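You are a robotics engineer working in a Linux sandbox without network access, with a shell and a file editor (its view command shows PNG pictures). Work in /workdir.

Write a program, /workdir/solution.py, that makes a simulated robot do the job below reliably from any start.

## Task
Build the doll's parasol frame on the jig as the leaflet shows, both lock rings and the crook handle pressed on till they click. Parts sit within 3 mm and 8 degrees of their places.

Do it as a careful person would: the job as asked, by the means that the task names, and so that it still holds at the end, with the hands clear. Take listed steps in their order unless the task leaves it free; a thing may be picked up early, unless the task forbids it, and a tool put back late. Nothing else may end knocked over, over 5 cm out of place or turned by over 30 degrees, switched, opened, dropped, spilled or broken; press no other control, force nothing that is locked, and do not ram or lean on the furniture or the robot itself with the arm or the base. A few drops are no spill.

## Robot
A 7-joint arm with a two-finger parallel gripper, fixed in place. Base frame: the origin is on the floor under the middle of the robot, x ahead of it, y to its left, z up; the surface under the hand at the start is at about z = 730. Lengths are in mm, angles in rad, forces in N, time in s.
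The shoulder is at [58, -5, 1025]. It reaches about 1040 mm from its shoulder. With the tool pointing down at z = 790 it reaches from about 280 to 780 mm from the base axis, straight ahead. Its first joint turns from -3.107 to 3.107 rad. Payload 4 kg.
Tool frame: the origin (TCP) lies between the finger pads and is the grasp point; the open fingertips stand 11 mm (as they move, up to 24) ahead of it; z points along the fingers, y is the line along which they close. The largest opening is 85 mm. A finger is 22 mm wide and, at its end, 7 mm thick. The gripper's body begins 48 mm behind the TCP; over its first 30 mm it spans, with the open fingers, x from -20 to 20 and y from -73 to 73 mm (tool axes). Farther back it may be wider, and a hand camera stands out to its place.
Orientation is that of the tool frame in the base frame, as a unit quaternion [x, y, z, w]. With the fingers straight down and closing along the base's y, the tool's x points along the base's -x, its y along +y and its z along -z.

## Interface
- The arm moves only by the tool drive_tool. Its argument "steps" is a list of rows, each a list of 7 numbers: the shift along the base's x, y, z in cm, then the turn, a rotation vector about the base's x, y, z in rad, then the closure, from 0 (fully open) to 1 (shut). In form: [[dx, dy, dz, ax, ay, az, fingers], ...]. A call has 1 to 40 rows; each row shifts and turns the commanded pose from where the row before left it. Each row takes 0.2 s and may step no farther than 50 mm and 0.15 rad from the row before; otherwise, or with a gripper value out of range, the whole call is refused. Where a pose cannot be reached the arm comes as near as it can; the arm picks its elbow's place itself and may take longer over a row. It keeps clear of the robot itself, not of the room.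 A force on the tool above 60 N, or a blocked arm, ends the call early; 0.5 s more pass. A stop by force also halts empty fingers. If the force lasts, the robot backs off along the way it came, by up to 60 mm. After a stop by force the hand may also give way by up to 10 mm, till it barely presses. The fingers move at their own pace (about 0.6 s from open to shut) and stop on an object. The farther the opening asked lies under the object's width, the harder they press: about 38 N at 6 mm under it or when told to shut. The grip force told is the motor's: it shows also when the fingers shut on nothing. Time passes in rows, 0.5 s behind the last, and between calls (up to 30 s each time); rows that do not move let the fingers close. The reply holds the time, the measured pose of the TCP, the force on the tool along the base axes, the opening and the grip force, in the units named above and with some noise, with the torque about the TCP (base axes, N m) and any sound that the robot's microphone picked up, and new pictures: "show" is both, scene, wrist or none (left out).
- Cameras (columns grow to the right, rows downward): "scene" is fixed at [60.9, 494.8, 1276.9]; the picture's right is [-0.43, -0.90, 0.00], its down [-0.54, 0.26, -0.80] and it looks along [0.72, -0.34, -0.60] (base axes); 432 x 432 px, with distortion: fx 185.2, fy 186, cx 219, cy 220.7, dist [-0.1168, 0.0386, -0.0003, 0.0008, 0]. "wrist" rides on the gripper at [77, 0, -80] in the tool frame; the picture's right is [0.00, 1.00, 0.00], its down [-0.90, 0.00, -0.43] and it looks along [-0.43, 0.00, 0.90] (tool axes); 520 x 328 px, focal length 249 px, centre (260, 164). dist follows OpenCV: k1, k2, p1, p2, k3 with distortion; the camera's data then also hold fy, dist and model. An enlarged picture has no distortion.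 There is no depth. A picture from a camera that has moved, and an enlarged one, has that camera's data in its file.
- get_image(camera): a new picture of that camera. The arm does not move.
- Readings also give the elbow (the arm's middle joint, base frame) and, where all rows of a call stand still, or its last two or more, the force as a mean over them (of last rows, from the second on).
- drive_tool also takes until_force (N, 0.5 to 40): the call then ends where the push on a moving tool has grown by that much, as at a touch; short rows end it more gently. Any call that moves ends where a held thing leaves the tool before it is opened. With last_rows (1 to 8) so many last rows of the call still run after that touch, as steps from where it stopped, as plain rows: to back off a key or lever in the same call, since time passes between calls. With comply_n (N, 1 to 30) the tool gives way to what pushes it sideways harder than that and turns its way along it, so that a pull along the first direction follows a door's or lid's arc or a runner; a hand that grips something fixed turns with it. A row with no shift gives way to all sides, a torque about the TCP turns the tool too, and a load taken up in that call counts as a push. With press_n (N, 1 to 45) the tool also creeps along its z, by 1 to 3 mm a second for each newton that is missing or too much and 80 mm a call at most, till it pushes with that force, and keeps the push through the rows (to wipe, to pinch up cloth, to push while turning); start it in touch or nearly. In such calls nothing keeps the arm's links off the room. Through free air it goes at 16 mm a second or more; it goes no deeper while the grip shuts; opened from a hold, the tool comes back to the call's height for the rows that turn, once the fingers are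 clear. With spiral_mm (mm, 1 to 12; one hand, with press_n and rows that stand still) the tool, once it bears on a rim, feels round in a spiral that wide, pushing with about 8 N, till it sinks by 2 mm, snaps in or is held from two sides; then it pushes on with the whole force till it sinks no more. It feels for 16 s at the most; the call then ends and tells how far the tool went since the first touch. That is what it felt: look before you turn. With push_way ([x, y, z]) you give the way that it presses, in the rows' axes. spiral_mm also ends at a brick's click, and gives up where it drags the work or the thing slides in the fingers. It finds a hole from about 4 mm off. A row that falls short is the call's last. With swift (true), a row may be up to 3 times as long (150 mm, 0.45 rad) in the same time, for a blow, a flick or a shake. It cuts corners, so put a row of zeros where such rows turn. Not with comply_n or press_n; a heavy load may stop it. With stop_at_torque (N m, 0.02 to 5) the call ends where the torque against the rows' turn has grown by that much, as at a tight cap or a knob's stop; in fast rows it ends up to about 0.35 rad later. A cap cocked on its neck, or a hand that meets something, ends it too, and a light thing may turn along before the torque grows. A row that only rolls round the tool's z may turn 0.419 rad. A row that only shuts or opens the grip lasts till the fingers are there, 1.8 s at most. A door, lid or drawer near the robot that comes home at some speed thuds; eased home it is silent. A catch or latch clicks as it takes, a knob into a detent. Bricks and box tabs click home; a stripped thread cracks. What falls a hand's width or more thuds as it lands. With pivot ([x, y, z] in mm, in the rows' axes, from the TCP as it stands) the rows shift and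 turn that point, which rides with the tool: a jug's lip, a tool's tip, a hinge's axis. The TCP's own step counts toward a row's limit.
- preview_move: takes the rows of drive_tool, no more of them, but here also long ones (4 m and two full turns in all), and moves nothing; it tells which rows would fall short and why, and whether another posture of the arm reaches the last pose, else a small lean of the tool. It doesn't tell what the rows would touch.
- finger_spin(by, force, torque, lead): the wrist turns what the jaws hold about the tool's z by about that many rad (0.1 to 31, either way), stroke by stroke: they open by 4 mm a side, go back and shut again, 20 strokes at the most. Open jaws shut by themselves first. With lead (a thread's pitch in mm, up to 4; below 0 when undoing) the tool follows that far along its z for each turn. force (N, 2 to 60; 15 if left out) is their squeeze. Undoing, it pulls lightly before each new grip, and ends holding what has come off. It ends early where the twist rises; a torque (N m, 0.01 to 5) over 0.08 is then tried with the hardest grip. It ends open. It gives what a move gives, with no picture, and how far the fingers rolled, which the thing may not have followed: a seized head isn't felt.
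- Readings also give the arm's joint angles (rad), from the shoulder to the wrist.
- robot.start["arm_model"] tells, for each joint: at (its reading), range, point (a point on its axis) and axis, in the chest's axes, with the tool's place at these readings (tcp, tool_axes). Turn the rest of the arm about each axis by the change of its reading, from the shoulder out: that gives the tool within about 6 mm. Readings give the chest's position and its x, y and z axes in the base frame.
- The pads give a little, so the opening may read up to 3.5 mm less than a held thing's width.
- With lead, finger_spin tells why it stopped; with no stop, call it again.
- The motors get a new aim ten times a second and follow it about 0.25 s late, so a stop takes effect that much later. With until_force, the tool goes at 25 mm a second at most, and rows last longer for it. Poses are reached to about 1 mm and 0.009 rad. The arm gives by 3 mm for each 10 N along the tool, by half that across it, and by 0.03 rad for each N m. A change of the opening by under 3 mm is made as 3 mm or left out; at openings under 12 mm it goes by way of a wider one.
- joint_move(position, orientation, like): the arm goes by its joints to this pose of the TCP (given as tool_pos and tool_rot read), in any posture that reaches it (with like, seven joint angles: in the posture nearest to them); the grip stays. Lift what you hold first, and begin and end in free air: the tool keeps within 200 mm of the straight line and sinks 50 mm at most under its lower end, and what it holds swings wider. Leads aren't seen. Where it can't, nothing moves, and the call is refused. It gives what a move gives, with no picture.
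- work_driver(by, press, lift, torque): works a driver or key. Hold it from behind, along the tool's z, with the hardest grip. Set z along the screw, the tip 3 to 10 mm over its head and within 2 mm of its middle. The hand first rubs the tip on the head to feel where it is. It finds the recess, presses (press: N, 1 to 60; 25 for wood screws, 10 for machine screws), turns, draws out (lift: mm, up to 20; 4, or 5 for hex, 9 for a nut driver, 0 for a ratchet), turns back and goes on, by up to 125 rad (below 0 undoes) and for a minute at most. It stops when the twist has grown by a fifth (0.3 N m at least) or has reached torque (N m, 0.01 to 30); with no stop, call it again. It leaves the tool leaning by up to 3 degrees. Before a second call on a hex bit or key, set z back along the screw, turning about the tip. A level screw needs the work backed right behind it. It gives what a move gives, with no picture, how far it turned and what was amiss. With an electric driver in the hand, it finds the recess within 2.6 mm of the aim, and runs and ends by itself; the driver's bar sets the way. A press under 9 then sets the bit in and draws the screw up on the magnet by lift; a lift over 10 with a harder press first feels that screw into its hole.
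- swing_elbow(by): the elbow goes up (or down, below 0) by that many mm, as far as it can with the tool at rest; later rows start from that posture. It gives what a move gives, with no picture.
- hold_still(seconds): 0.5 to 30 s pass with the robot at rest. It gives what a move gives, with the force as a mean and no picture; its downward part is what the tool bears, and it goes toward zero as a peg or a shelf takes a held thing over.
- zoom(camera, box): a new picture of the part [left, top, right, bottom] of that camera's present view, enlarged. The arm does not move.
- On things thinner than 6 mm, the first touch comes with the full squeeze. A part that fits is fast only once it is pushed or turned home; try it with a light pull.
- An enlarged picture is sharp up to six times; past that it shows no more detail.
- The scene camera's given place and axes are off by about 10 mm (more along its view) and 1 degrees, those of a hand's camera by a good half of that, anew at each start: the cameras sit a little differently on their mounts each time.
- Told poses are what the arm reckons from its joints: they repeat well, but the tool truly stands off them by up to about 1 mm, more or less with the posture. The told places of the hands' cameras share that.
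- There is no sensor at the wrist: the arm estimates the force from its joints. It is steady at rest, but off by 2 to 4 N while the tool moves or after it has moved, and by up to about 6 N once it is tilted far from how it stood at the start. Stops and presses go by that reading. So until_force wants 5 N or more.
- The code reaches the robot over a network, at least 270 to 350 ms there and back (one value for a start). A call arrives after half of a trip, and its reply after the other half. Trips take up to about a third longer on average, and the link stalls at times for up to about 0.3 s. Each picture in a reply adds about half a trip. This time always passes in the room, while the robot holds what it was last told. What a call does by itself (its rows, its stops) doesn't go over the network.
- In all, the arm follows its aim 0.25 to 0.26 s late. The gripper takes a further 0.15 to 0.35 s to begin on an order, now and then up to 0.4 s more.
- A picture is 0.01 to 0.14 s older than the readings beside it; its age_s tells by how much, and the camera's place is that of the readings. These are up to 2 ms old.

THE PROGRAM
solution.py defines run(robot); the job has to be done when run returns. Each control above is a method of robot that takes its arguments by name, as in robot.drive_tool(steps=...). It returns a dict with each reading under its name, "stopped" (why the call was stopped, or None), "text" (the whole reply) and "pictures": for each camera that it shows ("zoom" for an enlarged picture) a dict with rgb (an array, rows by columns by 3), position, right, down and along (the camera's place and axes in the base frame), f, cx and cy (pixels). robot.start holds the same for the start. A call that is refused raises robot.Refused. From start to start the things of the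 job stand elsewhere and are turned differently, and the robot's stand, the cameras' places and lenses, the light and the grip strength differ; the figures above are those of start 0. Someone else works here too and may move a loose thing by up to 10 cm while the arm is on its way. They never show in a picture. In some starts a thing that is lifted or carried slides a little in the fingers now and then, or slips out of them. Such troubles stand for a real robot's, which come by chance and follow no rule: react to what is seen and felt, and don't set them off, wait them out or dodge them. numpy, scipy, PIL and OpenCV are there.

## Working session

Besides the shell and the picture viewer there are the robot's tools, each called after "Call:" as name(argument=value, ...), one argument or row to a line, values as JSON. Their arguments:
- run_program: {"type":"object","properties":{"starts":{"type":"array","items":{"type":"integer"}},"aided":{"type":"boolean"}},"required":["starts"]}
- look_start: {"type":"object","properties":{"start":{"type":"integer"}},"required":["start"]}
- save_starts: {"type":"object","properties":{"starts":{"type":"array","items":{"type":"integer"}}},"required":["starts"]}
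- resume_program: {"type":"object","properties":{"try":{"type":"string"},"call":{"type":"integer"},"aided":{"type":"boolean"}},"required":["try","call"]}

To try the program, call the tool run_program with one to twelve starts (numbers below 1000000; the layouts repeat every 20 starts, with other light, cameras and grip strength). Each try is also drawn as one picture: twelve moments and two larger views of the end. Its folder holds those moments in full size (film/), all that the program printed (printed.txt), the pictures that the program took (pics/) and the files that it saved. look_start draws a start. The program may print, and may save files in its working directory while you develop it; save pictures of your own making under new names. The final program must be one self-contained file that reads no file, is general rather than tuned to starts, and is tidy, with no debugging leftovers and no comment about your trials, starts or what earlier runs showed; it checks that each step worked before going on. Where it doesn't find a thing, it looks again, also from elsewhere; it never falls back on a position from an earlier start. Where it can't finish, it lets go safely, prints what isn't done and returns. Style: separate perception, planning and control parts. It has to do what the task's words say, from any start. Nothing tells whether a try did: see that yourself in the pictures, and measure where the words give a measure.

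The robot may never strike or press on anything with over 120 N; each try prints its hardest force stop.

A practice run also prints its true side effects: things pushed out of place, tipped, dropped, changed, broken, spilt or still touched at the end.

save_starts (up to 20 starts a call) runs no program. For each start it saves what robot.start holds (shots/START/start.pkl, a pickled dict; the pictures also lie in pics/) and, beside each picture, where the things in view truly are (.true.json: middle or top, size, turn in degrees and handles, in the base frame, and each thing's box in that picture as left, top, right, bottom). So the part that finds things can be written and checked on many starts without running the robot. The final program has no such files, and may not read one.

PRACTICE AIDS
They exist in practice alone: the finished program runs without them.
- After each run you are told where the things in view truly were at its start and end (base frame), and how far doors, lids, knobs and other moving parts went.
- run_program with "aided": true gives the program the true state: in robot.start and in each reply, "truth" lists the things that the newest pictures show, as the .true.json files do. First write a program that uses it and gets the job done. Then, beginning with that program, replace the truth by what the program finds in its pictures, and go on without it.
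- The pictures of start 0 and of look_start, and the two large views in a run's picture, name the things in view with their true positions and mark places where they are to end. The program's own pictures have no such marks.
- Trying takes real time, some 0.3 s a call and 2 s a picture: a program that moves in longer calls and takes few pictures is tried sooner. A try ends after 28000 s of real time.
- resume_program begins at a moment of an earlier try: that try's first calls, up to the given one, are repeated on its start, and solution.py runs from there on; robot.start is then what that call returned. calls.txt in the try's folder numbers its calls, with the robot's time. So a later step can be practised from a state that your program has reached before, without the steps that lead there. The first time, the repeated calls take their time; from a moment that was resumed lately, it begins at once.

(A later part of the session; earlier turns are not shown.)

View /workdir/dev/scenes.png

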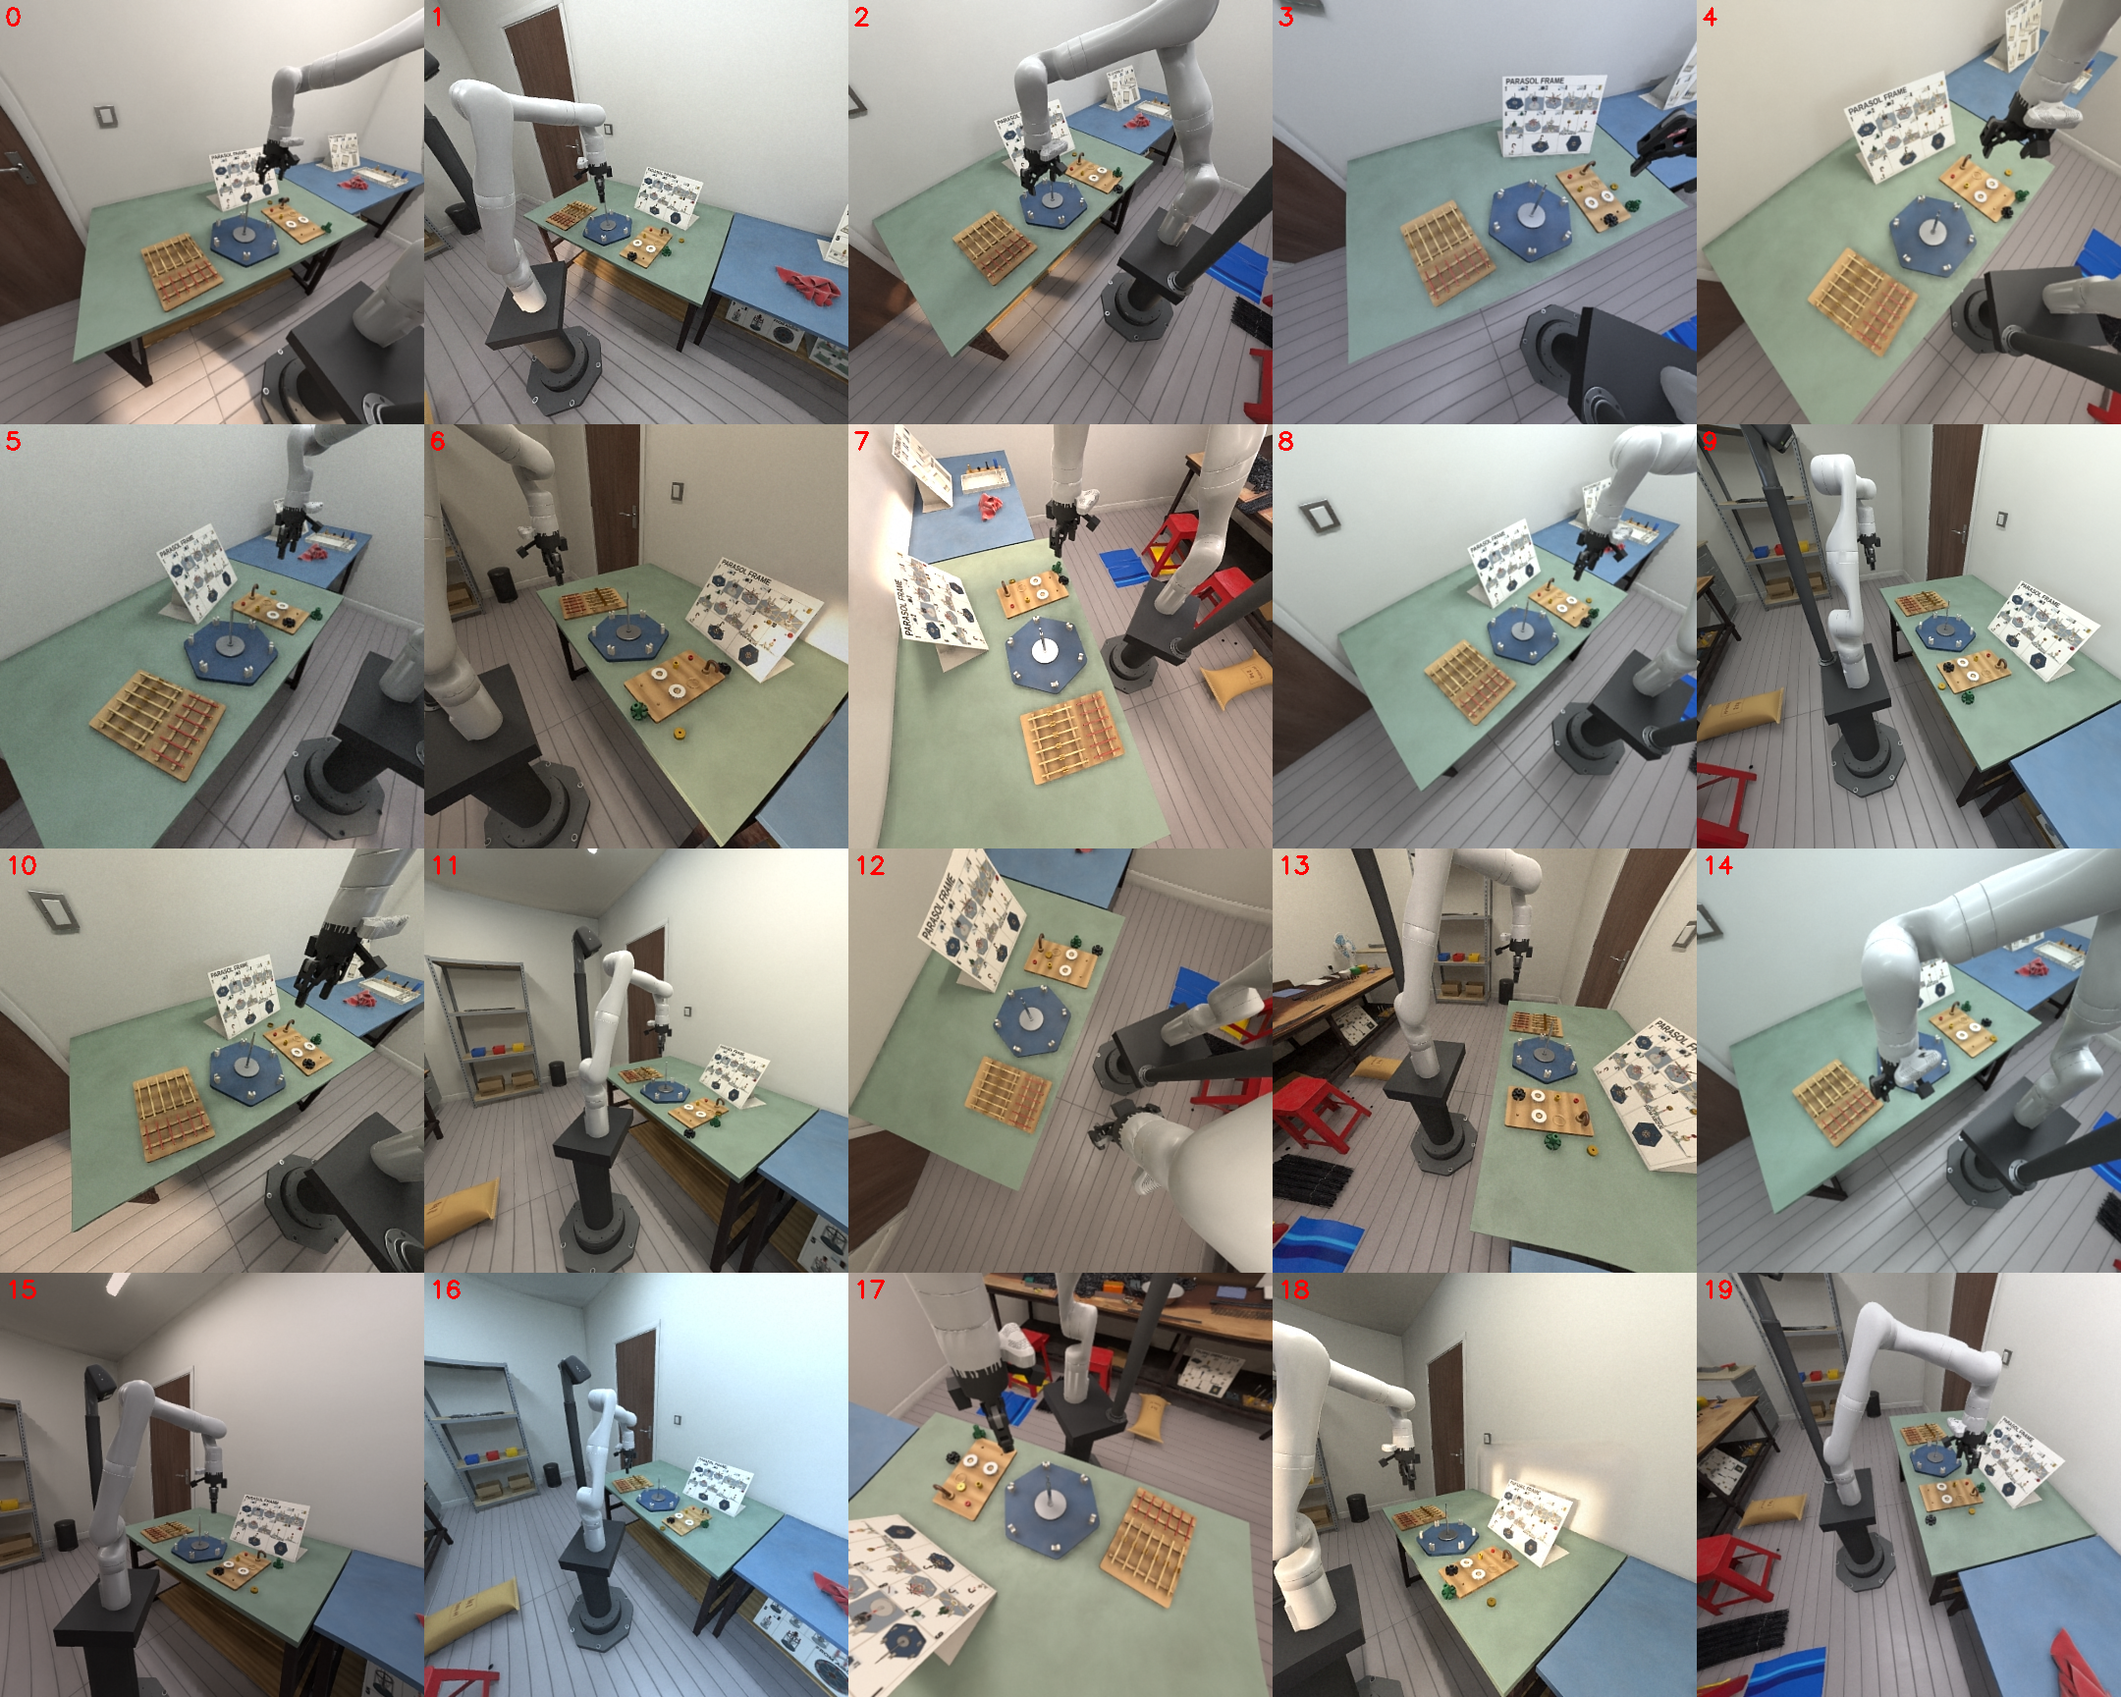

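View /workdir/dev/wrists.png

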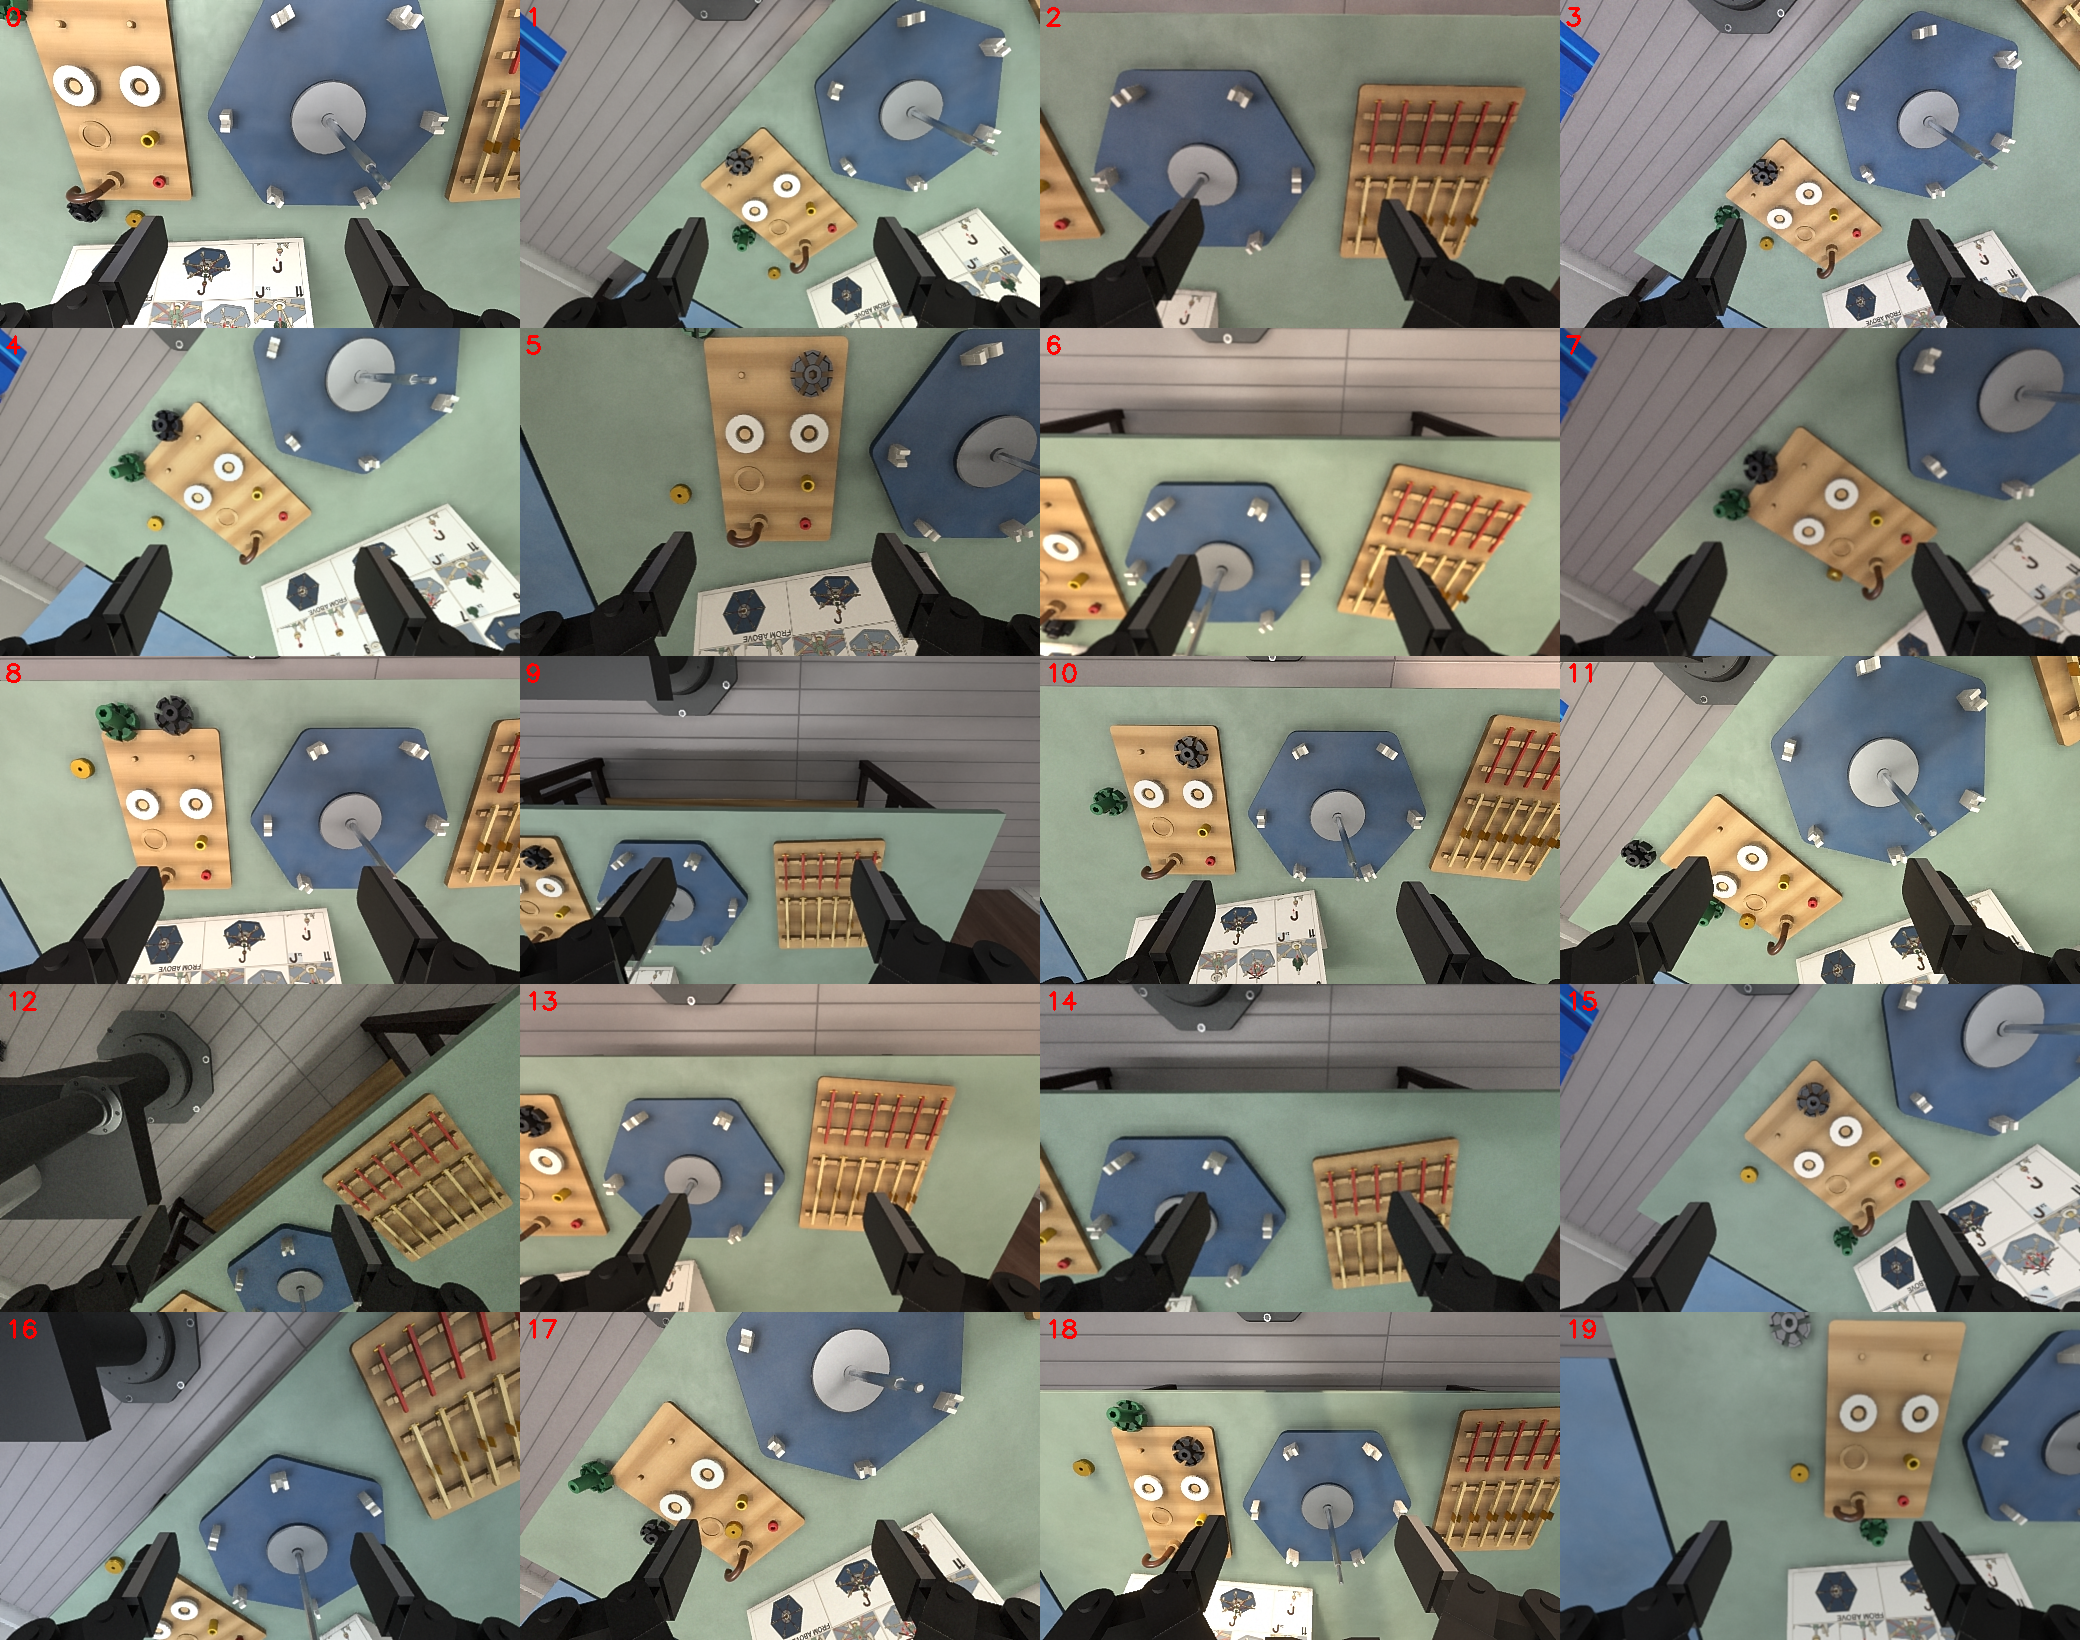

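```bash
cd /workdir; grep -E "==|notch|runner|cup|jig|board" dev/overview.txt | awk '{ if ($1=="==") print "==",$2; else print }' | sed 's/\[50.0, 51.0, ..\.0\]//; s/\[30.0, 30.0, 13.0\]//; s/{}//' | tail -n +62
cat > dev/base.py <<'E'
import numpy as np, cv2, pickle, json
from scipy.spatial.transform import Rotation as Rot

def R_of(r): return Rot.from_quat(r['tool_rot']).as_matrix()
def down_R(yaw):
    return Rot.from_euler('z',yaw).as_matrix() @ np.diag([-1.,1,-1])
CAM_P=np.array([77.,0,-80]); CAM_R=np.array([[0,1,0],[-0.903,0,-0.43],[-0.43,0,0.903]]).T
def tool_for_cam(cpos,target,downhint):
    a=np.array(target,float)-cpos; a/=np.linalg.norm(a)
    r=np.cross(downhint,a); r/=np.linalg.norm(r); d=np.cross(a,r)
    Rc=np.array([r,d,a]).T
    R=Rot.from_matrix(Rc@CAM_R.T).as_matrix()
    return np.array(cpos)-R@CAM_P,R
class Arm:
    def __init__(s,robot):
        s.r=robot; s.last=robot.start; s.p=np.array(robot.start['tool_pos'],float); s.R=R_of(robot.start); s.g=0.; s.n=0
    def rows(s,p,R,g,step=45,turn=0.14):
        dp=np.array(p)-s.p; dr=Rot.from_matrix(R@s.R.T).as_rotvec()
        n=int(max(1,np.ceil(np.linalg.norm(dp)/step),np.ceil(np.linalg.norm(dr)/turn)))
        return [[*(dp/n/10),*(dr/n),g]]*n
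    def go(s,p,R=None,g=None,step=45,**kw):
        R=s.R if R is None else R
        if g is not None: s.g=g
        rows=s.rows(p,R,s.g,step)
        for i in range(0,len(rows),40):
            s.last=s.r.drive_tool(steps=[[float(x) for x in r] for r in rows[i:i+40]],**kw)
        s.p=np.array(p,float); s.R=R
        e=np.array(s.last['tool_pos'])-s.p
        if s.last['stopped'] or np.linalg.norm(e)>3:
            print('STOP',s.last['stopped'],e, s.last['text']); s.p=np.array(s.last['tool_pos'],float); s.R=R_of(s.last)
        return s.last
    def save(s,pic,name):
        pickle.dump(pic,open(name+'.pkl','wb'))
    def shot(s,name,cam='wrist',box=None):
        r=s.r.get_image(camera=cam) if box is None else s.r.zoom(camera=cam,box=box)
        pic=list(r['pictures'].values())[0]; pic=dict(pic); pic['truth']=r.get('truth'); pic['tool_pos']=r.get('tool_pos'); pic['tool_rot']=r.get('tool_rot')
        s.save(pic,name); return r
E
cat > dev/e1.py <<'E'
def run(robot):
    a=Arm(robot)
    print(json.dumps(robot.start.get('truth'))[:300])
    p,R=tool_for_cam(np.array([600,-110,1020.]),[860,-110,830],[0,0,1])
    a.go(p+[0,0,30],R); r=a.go(p,R)
    print(r['text'])
    r=a.shot('l0'); print(r['text']); print(r.keys())
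    r=a.shot('l1',box=[130,20,390,200]); print(r['text']); print({k:(v.shape if k=='rgb' else v) for k,v in r['pictures']['zoom'].items()})
    r=a.shot('l2',box=[200,60,280,140]); print({k:(v.shape if k=='rgb' else v) for k,v in r['pictures']['zoom'].items()})
    r=a.shot('s1',cam='scene',box=[210,140,290,220]); print({k:(v.shape if k=='rgb' else v) for k,v in r['pictures']['zoom'].items()})
E
cat dev/base.py dev/e1.py > solution.py
```

```text
    short black notch (461.0, -241.0, 742.0)  30.0 0 [730.0, 754.0] 
    tall green runner (596.0, -242.0, 752.0)  163.0 0 [730.0, 774.0] 
== 15
    blue frame jig (341.0, 440.0, 830.0) [324.0, 286.0, 200.0] -45.0 0 [730.0, 930.0] 
    gold tip cup (573.0, 72.0, 736.0)  130.0 0 [730.0, 743.0] 
    hub board (539.0, 235.0, 743.0) [170.0, 290.0, 26.0] -45.0 0 [730.0, 756.0] 
    short black notch (435.0, 190.0, 754.0)  -45.0 0 [742.0, 766.0] 
    tall green runner (726.0, 250.0, 752.0)  38.0 0 [730.0, 774.0] 
== 16
    gold tip cup (390.0, 196.0, 736.0)  145.0 0 [730.0, 743.0] 
    short black notch (435.0, 261.0, 754.0)  -45.0 0 [742.0, 766.0] 
    tall green runner (639.0, 255.0, 758.0)  -136.0 17 [730.0, 787.0] 
== 17
    gold tip cup (593.0, 271.0, 748.0)  122.0 0 [742.0, 755.0] 
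    short black notch (609.0, 128.0, 742.0)  -138.0 0 [730.0, 754.0] 
    tall green runner (494.0, 57.0, 759.0)  112.0 19 [728.0, 790.0] 
== 18
    gold tip cup (529.0, -276.0, 736.0)  -96.0 0 [730.0, 743.0] 
    short black notch (492.0, -73.0, 754.0)  -90.0 0 [742.0, 766.0] 
    tall green runner (429.0, -160.0, 758.0)  47.0 17 [727.0, 789.0] 
== 19
    gold tip cup (610.0, -190.0, 736.0)  -172.0 0 [730.0, 743.0] 
    hub board (547.0, -65.0, 743.0) [170.0, 290.0, 26.0] -90.0 0 [730.0, 756.0] 
    short black notch (407.0, -197.0, 742.0)  103.0 0 [730.0, 754.0] 
    tall green runner (718.0, -61.0, 752.0)  25.0 0 [730.0, 774.0] 
```

Call:
run_program(
  starts=[0],
  aided=true,
)

```text
start 0: the program ran to its end; ended at 5 s after 6 calls; force stops 0; side effects: none; picture: runs/003_start0/film.png
truly, at the start (base frame, mm): short black notch middle [712.0, -259.0, 748.0], turned -159.0 degrees; yellow stop sleeve middle [582.0, -123.0, 753.0], turned -90.0 degrees; tall green runner middle [414.0, -267.0, 759.0], turned 167.0 degrees; gold tip cup middle [734.0, -183.0, 736.0], turned 130.0 degrees; red collar middle [652.0, -123.0, 751.0], turned -90.0 degrees; long bamboo rib middle [571.0, 515.0, 760.0], turned 5.0 degrees; red stretcher middle [433.0, 502.0, 755.0], turned 5.0 degrees; long bamboo rib middle [574.0, 481.0, 760.0], turned 5.0 degrees; red stretcher middle [436.0, 468.0, 755.0], turned 5.0 degrees; long bamboo rib middle [577.0, 447.0, 760.0], turned 5.0 degrees; red stretcher middle [439.0, 434.0, 755.0], turned 5.0 degrees; long bamboo rib middle [581.0, 413.0, 760.0], turned 5.0 degrees; red stretcher middle [442.0, 400.0, 755.0], turned 5.0 degrees; long bamboo rib middle [584.0, 379.0, 760.0], turned 5.0 degrees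; red stretcher middle [446.0, 366.0, 755.0], turned 5.0 degrees; long bamboo rib middle [587.0, 346.0, 760.0], turned 5.0 degrees
truly, at the end (base frame, mm): short black notch middle [712.0, -259.0, 748.0], turned -159.0 degrees; yellow stop sleeve middle [582.0, -123.0, 753.0], turned -90.0 degrees; tall green runner middle [414.0, -267.0, 759.0], turned 167.0 degrees; gold tip cup middle [734.0, -183.0, 736.0], turned 130.0 degrees; red collar middle [652.0, -123.0, 751.0], turned -90.0 degrees; long bamboo rib middle [571.0, 515.0, 760.0], turned 5.0 degrees; red stretcher middle [433.0, 502.0, 755.0], turned 5.0 degrees; long bamboo rib middle [574.0, 481.0, 760.0], turned 5.0 degrees; red stretcher middle [436.0, 468.0, 755.0], turned 5.0 degrees; long bamboo rib middle [577.0, 447.0, 760.0], turned 5.0 degrees; red stretcher middle [439.0, 434.0, 755.0], turned 5.0 degrees; long bamboo rib middle [581.0, 413.0, 760.0], turned 5.0 degrees; red stretcher middle [442.0, 400.0, 755.0], turned 5.0 degrees; long bamboo rib middle [584.0, 379.0, 760.0], turned 5.0 degrees; red stretcher middle [446.0, 366.0, 755.0], turned 5.0 degrees; long bamboo rib middle [587.0, 346.0, 760.0], turned 5.0 degrees
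[{"name": "short black notch", "centre": [712.0, -259.0, 748.0], "size": [50.0, 51.0, 24.0], "yaw": -159.0, "tilt": 15, "foot_top_z": [727.0, 769.0]}, {"name": "yellow stop sleeve", "centre": [582.0, -123.0, 753.0], "size": [17.0, 18.0, 22.0], "yaw": -90.0, "tilt": 0, "foot_top_z": [742.0, 764.0]}, 
time: 2.9
tool_pos: [705.7, -110.4, 986.7]
tool_rot: [-0.002, 0.969, -0.001, 0.245]
force: [-1.1, -0.4, -0.8]
moment: [-0.09, -0.29, -0.03]
width: 85.1
gripper_force: 0.0
joint angles: [-0.696, 0.717, -0.881, 1.4, 0.703, 0.801, 2.85]
elbow: [263.9, -181.1, 1345.0]
joints allow a turn about the tool's z of: [6.283, -0.349]
chest position: [-0.0, -0.0, 1024.8]
chest axes: [[1.0, 0.0, 0.0], [0.0, 1.0, 0.0], [0.0, 0.0, 1.0]]
taken
dict_keys(['stopped', 'text', 'taken', 'truth', 'pictures'])
1.82 times; it has an f, cx and cy of its own
{'position': array([ 600.7, -110.6, 1019.9]), 'right': array([-2.7e-03,  1.0e+00, -5.0e-04]), 'down': array([0.5903, 0.002 , 0.8072]), 'along': array([ 0.8072,  0.0019, -0.5903]), 'f': 453.9, 'cx': 260.0, 'cy': 262.4, 'age_s': 0.048, 'rgb': (328, 520, 3)}
{'position': array([ 600.7, -110.6, 1020. ]), 'right': array([-2.7e-03,  1.0e+00, -5.0e-04]), 'down': array([0.5902, 0.002 , 0.8073]), 'along': array([ 0.8073,  0.0018, -0.5902]), 'f': 1021.3, 'cx': 342.0, 'cy': 426.4, 'age_s': 0.049, 'rgb': (328, 520, 3)}
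{'position': array([  60.9,  494.8, 1276.9]), 'right': array([-0.4297, -0.903 ,  0.    ]), 'down': array([-0.5411,  0.2575, -0.8006]), 'along': array([ 0.7229, -0.344 , -0.5993]), 'f': 965.2, 'cx': 48.0, 'cy': 434.9, 'age_s': 0.079, 'rgb': (432, 432, 3)}
```

```bash
cd /workdir; ls -R runs/003_start0 | head -50; cat runs/003_start0/calls.txt
```

```text
runs/003_start0:
calls.txt
film
film.png
l0.pkl
l1.pkl
l2.pkl
pics
printed.txt
s1.pkl
solution.py

runs/003_start0/film:
00_0s.png
01_0s.png
02_0s.png
03_0s.png
04_0s.png
05_0s.png
06_5s.png
07_5s.png
08_5s.png
09_5s.png
10_5s.png
11_5s.png

runs/003_start0/pics:
000_scene.json
000_scene.png
000_wrist.json
000_wrist.png
003_wrist.json
003_wrist.png
004_zoom.json
004_zoom.png
005_zoom.json
005_zoom.png
006_zoom.json
006_zoom.png
1 1.8 s drive_tool
2 2.9 s drive_tool
3 3.2 s get_image
4 3.6 s zoom
5 4.1 s zoom
6 4.6 s zoom
```

View /workdir/runs/003_start0/pics/003_wrist.png

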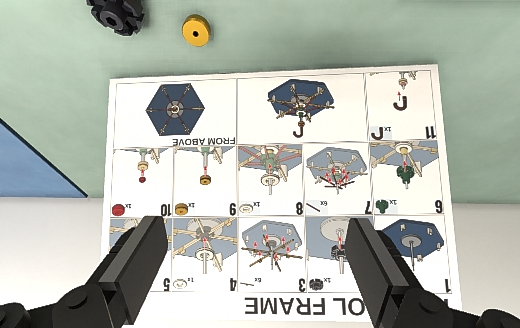

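View /workdir/runs/003_start0/film.png

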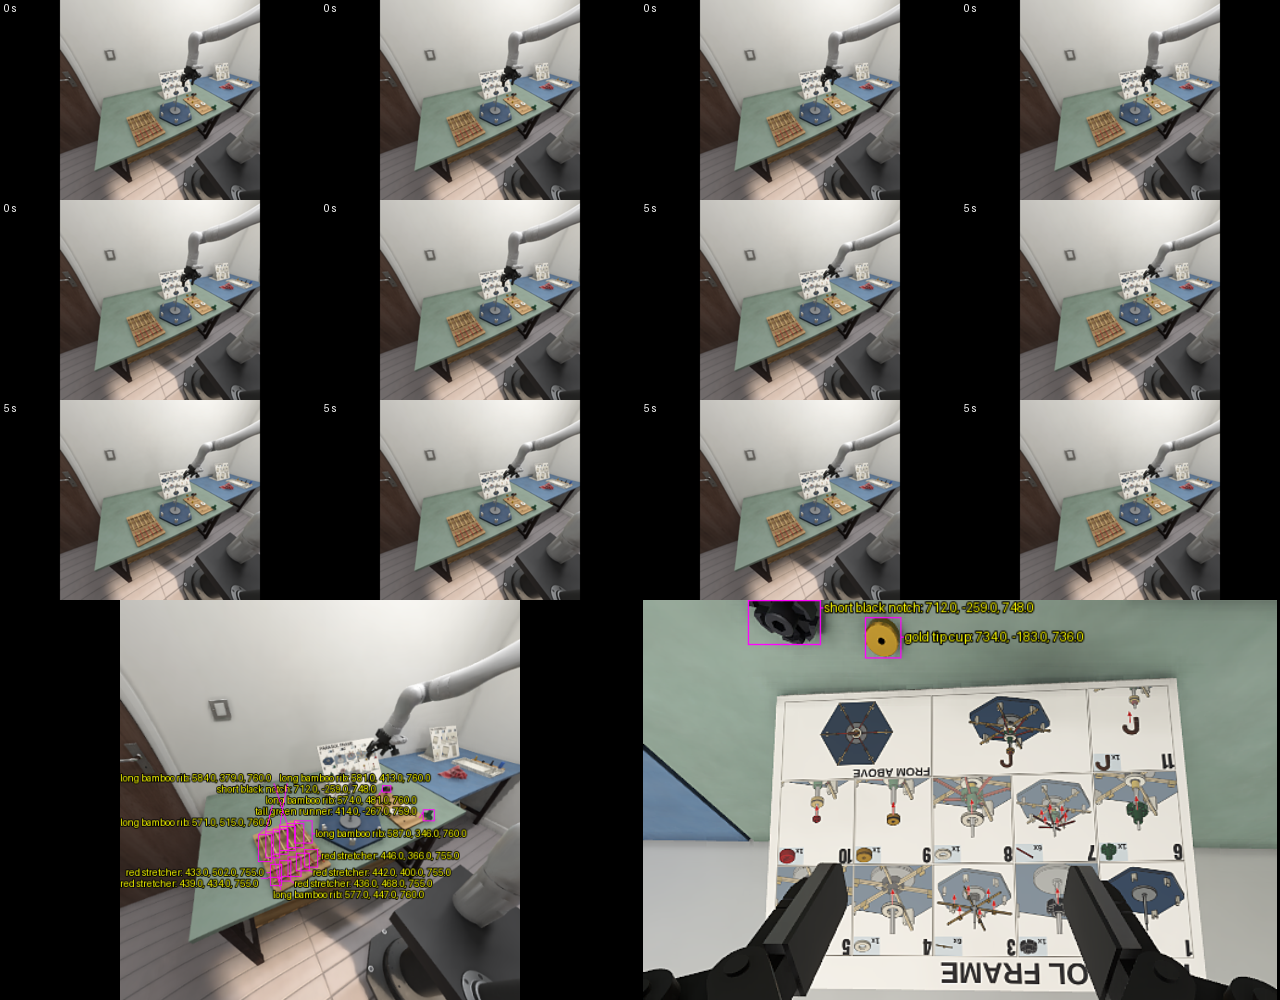

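```bash
cd /workdir; cat > dev/e1.py <<'E'
def run(robot):
    a=Arm(robot)
    p,R=tool_for_cam(np.array([600,-110,1020.]),[860,-110,830],[0,0,1])
    a.go(p+[0,0,30],R); r=a.go(p,R)
    xs=[108,172,238,304,370,442]
    for i in range(5):
        a.shot(f'r2_{i}',box=[xs[i]-4,136,xs[i+1]+4,220])
    for i,(u,v) in enumerate([(112,238),(238,368),(366,440)]):
        a.shot(f'r3_{i}',box=[u,64,v,148])
    p,R=tool_for_cam(np.array([600,-110,1040.]),[860,-110,960],[0,0,1])
    r=a.go(p,R)
    a.shot('l0')
    xs=[112,172,236,300,364,432]
    for i in range(5):
        a.shot(f'r1_{i}',box=[xs[i]-10,90,xs[i+1]+10,190])
E
cat dev/base.py dev/e1.py > solution.py
```

```text
(no output)
```

Call:
run_program(
  starts=[0],
)

```text
start 0: the program ran to its end; ended at 11 s after 17 calls; force stops 0; side effects: none; picture: runs/004_start0/film.png
truly, at the start (base frame, mm): short black notch middle [712.0, -259.0, 748.0], turned -159.0 degrees; yellow stop sleeve middle [582.0, -123.0, 753.0], turned -90.0 degrees; tall green runner middle [414.0, -267.0, 759.0], turned 167.0 degrees; gold tip cup middle [734.0, -183.0, 736.0], turned 130.0 degrees; red collar middle [652.0, -123.0, 751.0], turned -90.0 degrees; long bamboo rib middle [571.0, 515.0, 760.0], turned 5.0 degrees; red stretcher middle [433.0, 502.0, 755.0], turned 5.0 degrees; long bamboo rib middle [574.0, 481.0, 760.0], turned 5.0 degrees; red stretcher middle [436.0, 468.0, 755.0], turned 5.0 degrees; long bamboo rib middle [577.0, 447.0, 760.0], turned 5.0 degrees; red stretcher middle [439.0, 434.0, 755.0], turned 5.0 degrees; long bamboo rib middle [581.0, 413.0, 760.0], turned 5.0 degrees; red stretcher middle [442.0, 400.0, 755.0], turned 5.0 degrees; long bamboo rib middle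 [584.0, 379.0, 760.0], turned 5.0 degrees; red stretcher middle [446.0, 366.0, 755.0], turned 5.0 degrees; long bamboo rib middle [587.0, 346.0, 760.0], turned 5.0 degrees
truly, at the end (base frame, mm): short black notch middle [712.0, -259.0, 748.0], turned -159.0 degrees; tall green runner middle [414.0, -267.0, 759.0], turned 167.0 degrees; long bamboo rib middle [571.0, 515.0, 760.0], turned 5.0 degrees; red stretcher middle [433.0, 502.0, 755.0], turned 5.0 degrees; long bamboo rib middle [574.0, 481.0, 760.0], turned 5.0 degrees; red stretcher middle [436.0, 468.0, 755.0], turned 5.0 degrees; long bamboo rib middle [577.0, 447.0, 760.0], turned 5.0 degrees; red stretcher middle [439.0, 434.0, 755.0], turned 5.0 degrees; long bamboo rib middle [581.0, 413.0, 760.0], turned 5.0 degrees; red stretcher middle [442.0, 400.0, 755.0], turned 5.0 degrees; long bamboo rib middle [584.0, 379.0, 760.0], turned 5.0 degrees; red stretcher middle [446.0, 366.0, 755.0], turned 5.0 degrees; long bamboo rib middle [587.0, 346.0, 760.0], turned 5.0 degrees; red stretcher middle [449.0, 332.0, 755.0], turned 5.0 degrees; white lock ring middle [512.0, -123.0, 752.0], turned -90.0 degrees; white lock ring middle [512.0, -207.0, 752.0], turned -90.0 degrees
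```

```bash
cd /workdir; cat > dev/sheet.py <<'E'
import sys,pickle,cv2,numpy as np
def load(f):
    if f.endswith('.pkl'): return pickle.load(open(f,'rb'))['rgb'][...,::-1]
    return cv2.imread(f)
def sheet(ims,n,name,labels=None):
    h=max(i.shape[0] for i in ims);w=max(i.shape[1] for i in ims)
    out=np.zeros((h*((len(ims)+n-1)//n),w*n,3),np.uint8)
    for k,i in enumerate(ims):
        out[k//n*h:k//n*h+i.shape[0],k%n*w:k%n*w+i.shape[1]]=i
        if labels: cv2.putText(out,str(labels[k]),(k%n*w+3,k//n*h+14),0,0.45,(0,0,255),1)
    cv2.imwrite(name,out)
if __name__=='__main__':
    n=int(sys.argv[1]); sc=float(sys.argv[2]); fs=sys.argv[3:]
    ims=[load(f) for f in fs]
    if sc!=1: ims=[cv2.resize(i,None,fx=sc,fy=sc,interpolation=cv2.INTER_AREA if sc<1 else cv2.INTER_CUBIC) for i in ims]
    sheet(ims,n,'/workdir/dev/s.png',[f.split('/')[-1].split('.')[0] for f in fs])
E
python3 - <<'E'
import sys; sys.path.insert(0,'dev')
from sheet import *
d='runs/004_start0/'
ims=[cv2.rotate(load(d+f'r1_{i}.pkl'),cv2.ROTATE_180)[:,100:420] for i in (4,3,2,1,0)]+[cv2.rotate(load(d+f'r2_{i}.pkl'),cv2.ROTATE_180)[:,100:420] for i in (4,3,2,1,0)]
sheet([cv2.resize(i,None,fx=1.25,fy=1.25,interpolation=cv2.INTER_CUBIC) for i in ims],5,'dev/s.png')
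sheet([cv2.rotate(load(d+f'r3_{i}.pkl'),cv2.ROTATE_180) for i in (2,1,0)],3,'dev/s2.png')
E
```

```text
(no output)
```

View /workdir/dev/s.png

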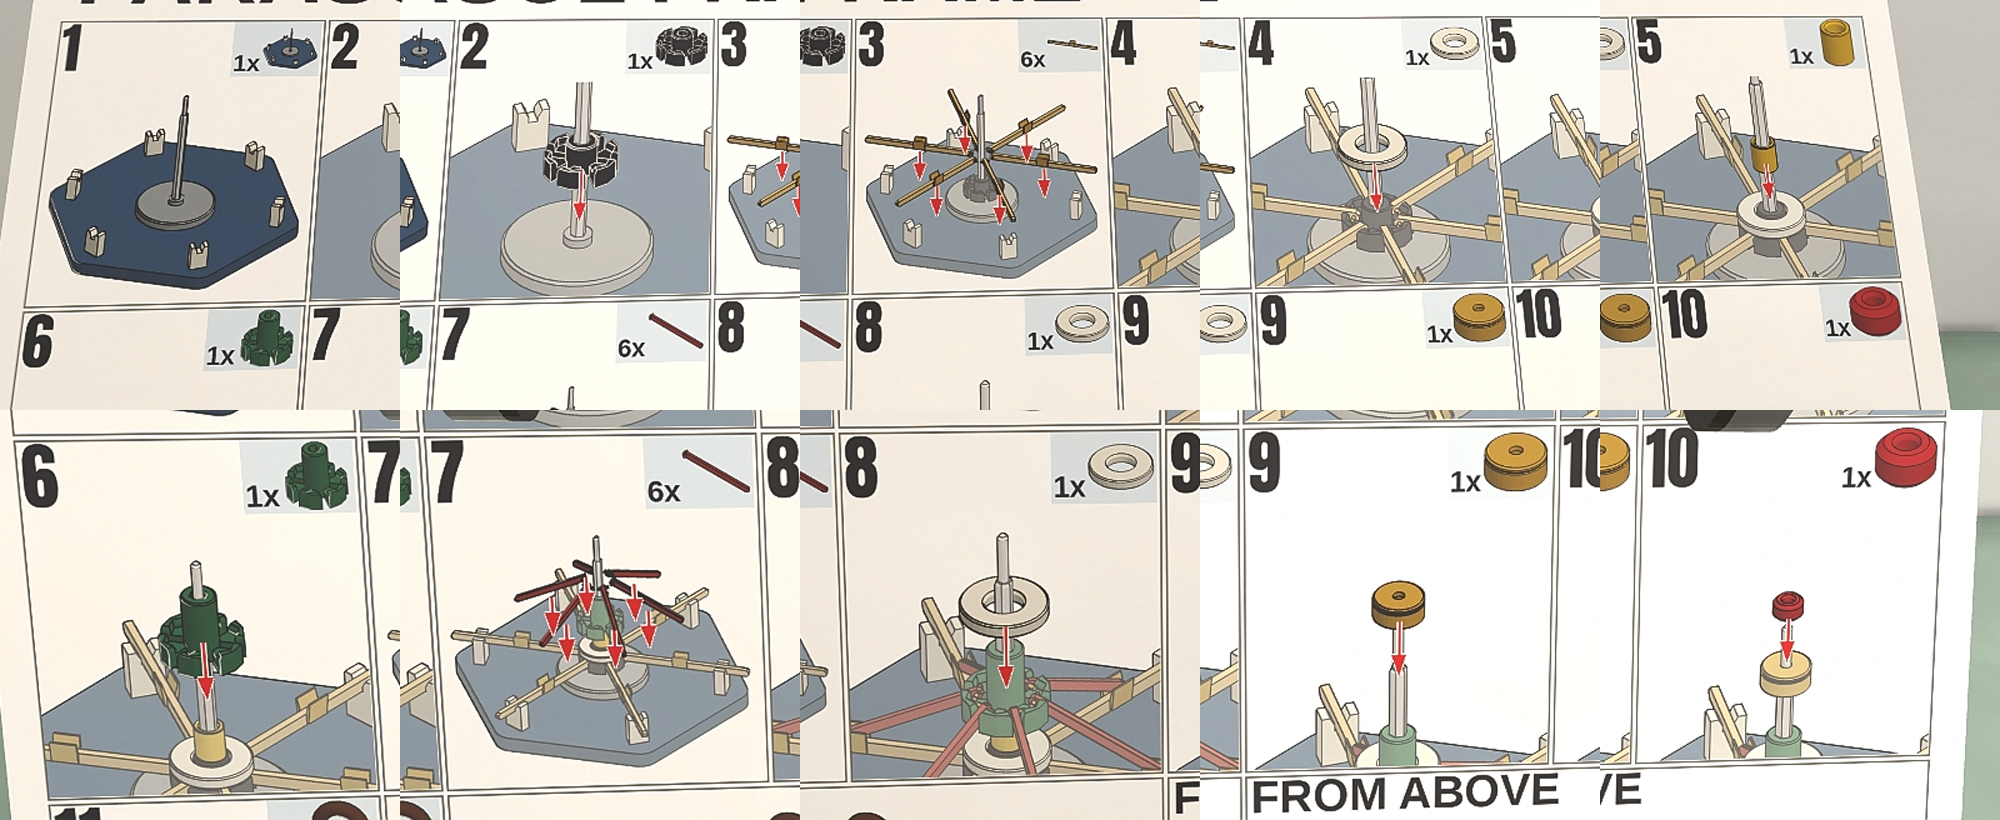

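View /workdir/dev/s2.png

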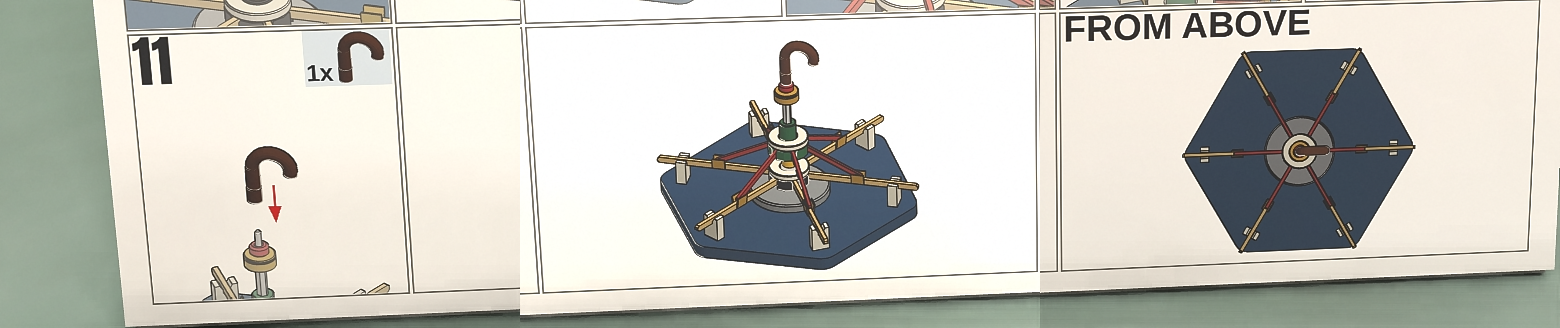

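```bash
cd /workdir
cat > dev/e1.py <<'E'
def look(a,name,target,dist,az,el,zoom=4,yawcam=None):
    # camera looks at target from azimuth az (direction of looking), elevation el
    d=np.array([np.cos(az)*np.cos(el),np.sin(az)*np.cos(el),-np.sin(el)])
    c=np.array(target,float)-d*dist
    aim=np.array(target,float)+np.array([np.cos(az)*np.sin(el),np.sin(az)*np.sin(el),np.cos(el)])*dist*0.25
    p,R=tool_for_cam(c,aim,[np.cos(az)*np.sin(el),np.sin(az)*np.sin(el),np.cos(el)])
    if np.linalg.norm(p-a.p)>80:
        a.go([a.p[0],a.p[1],max(a.p[2],985)]); a.go([p[0],p[1],max(p[2],985)],R)
    r=a.go(p,R)
    u,v=260,164-249*0.25; w,h=260/zoom,164/zoom
    r=a.shot(name,box=[int(u-w),int(v-h),int(u+w),int(v+h)])
    return r
def run(robot):
    a=Arm(robot)
    T={}
    for t in robot.start['truth']: T[t['name']]=t
    print(robot.start['truth'])
    rad=np.radians
    look(a,'notch_top',[442,-73,760],190,0,rad(88),4)
    look(a,'notch_obl',[442,-73,760],190,0,rad(55),4)
    look(a,'runner_top',[533,-241,750],190,0,rad(88),4)
    look(a,'runner_obl',[533,-241,750],190,0,rad(50),4)
    look(a,'ring_obl',[512,-73,752],190,0,rad(50),4)
    look(a,'sleeve_obl',[582,-73,752],190,0,rad(50),5)
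    look(a,'collar_obl',[652,-73,752],190,0,rad(50),5)
    look(a,'crook_obl',[652,-175,775],220,0,rad(50),3)
    look(a,'cup_obl',[730,-117,740],200,0,rad(70),5)
    r=look(a,'stretch_top',[448,454,755],200,0,rad(85),2)
    r=look(a,'rib_top',[582,405,755],200,0,rad(85),1.5)
    r=look(a,'rib_obl',[582,405,755],200,rad(60),rad(50),2)
    r=look(a,'stretch_obl',[448,454,755],200,rad(60),rad(50),2)
    r=look(a,'jig',[520,190,800],420,rad(0),rad(65),1.2)
    print(r['truth'])
E
cat dev/base.py dev/e1.py > solution.py
```

```text
(no output)
```

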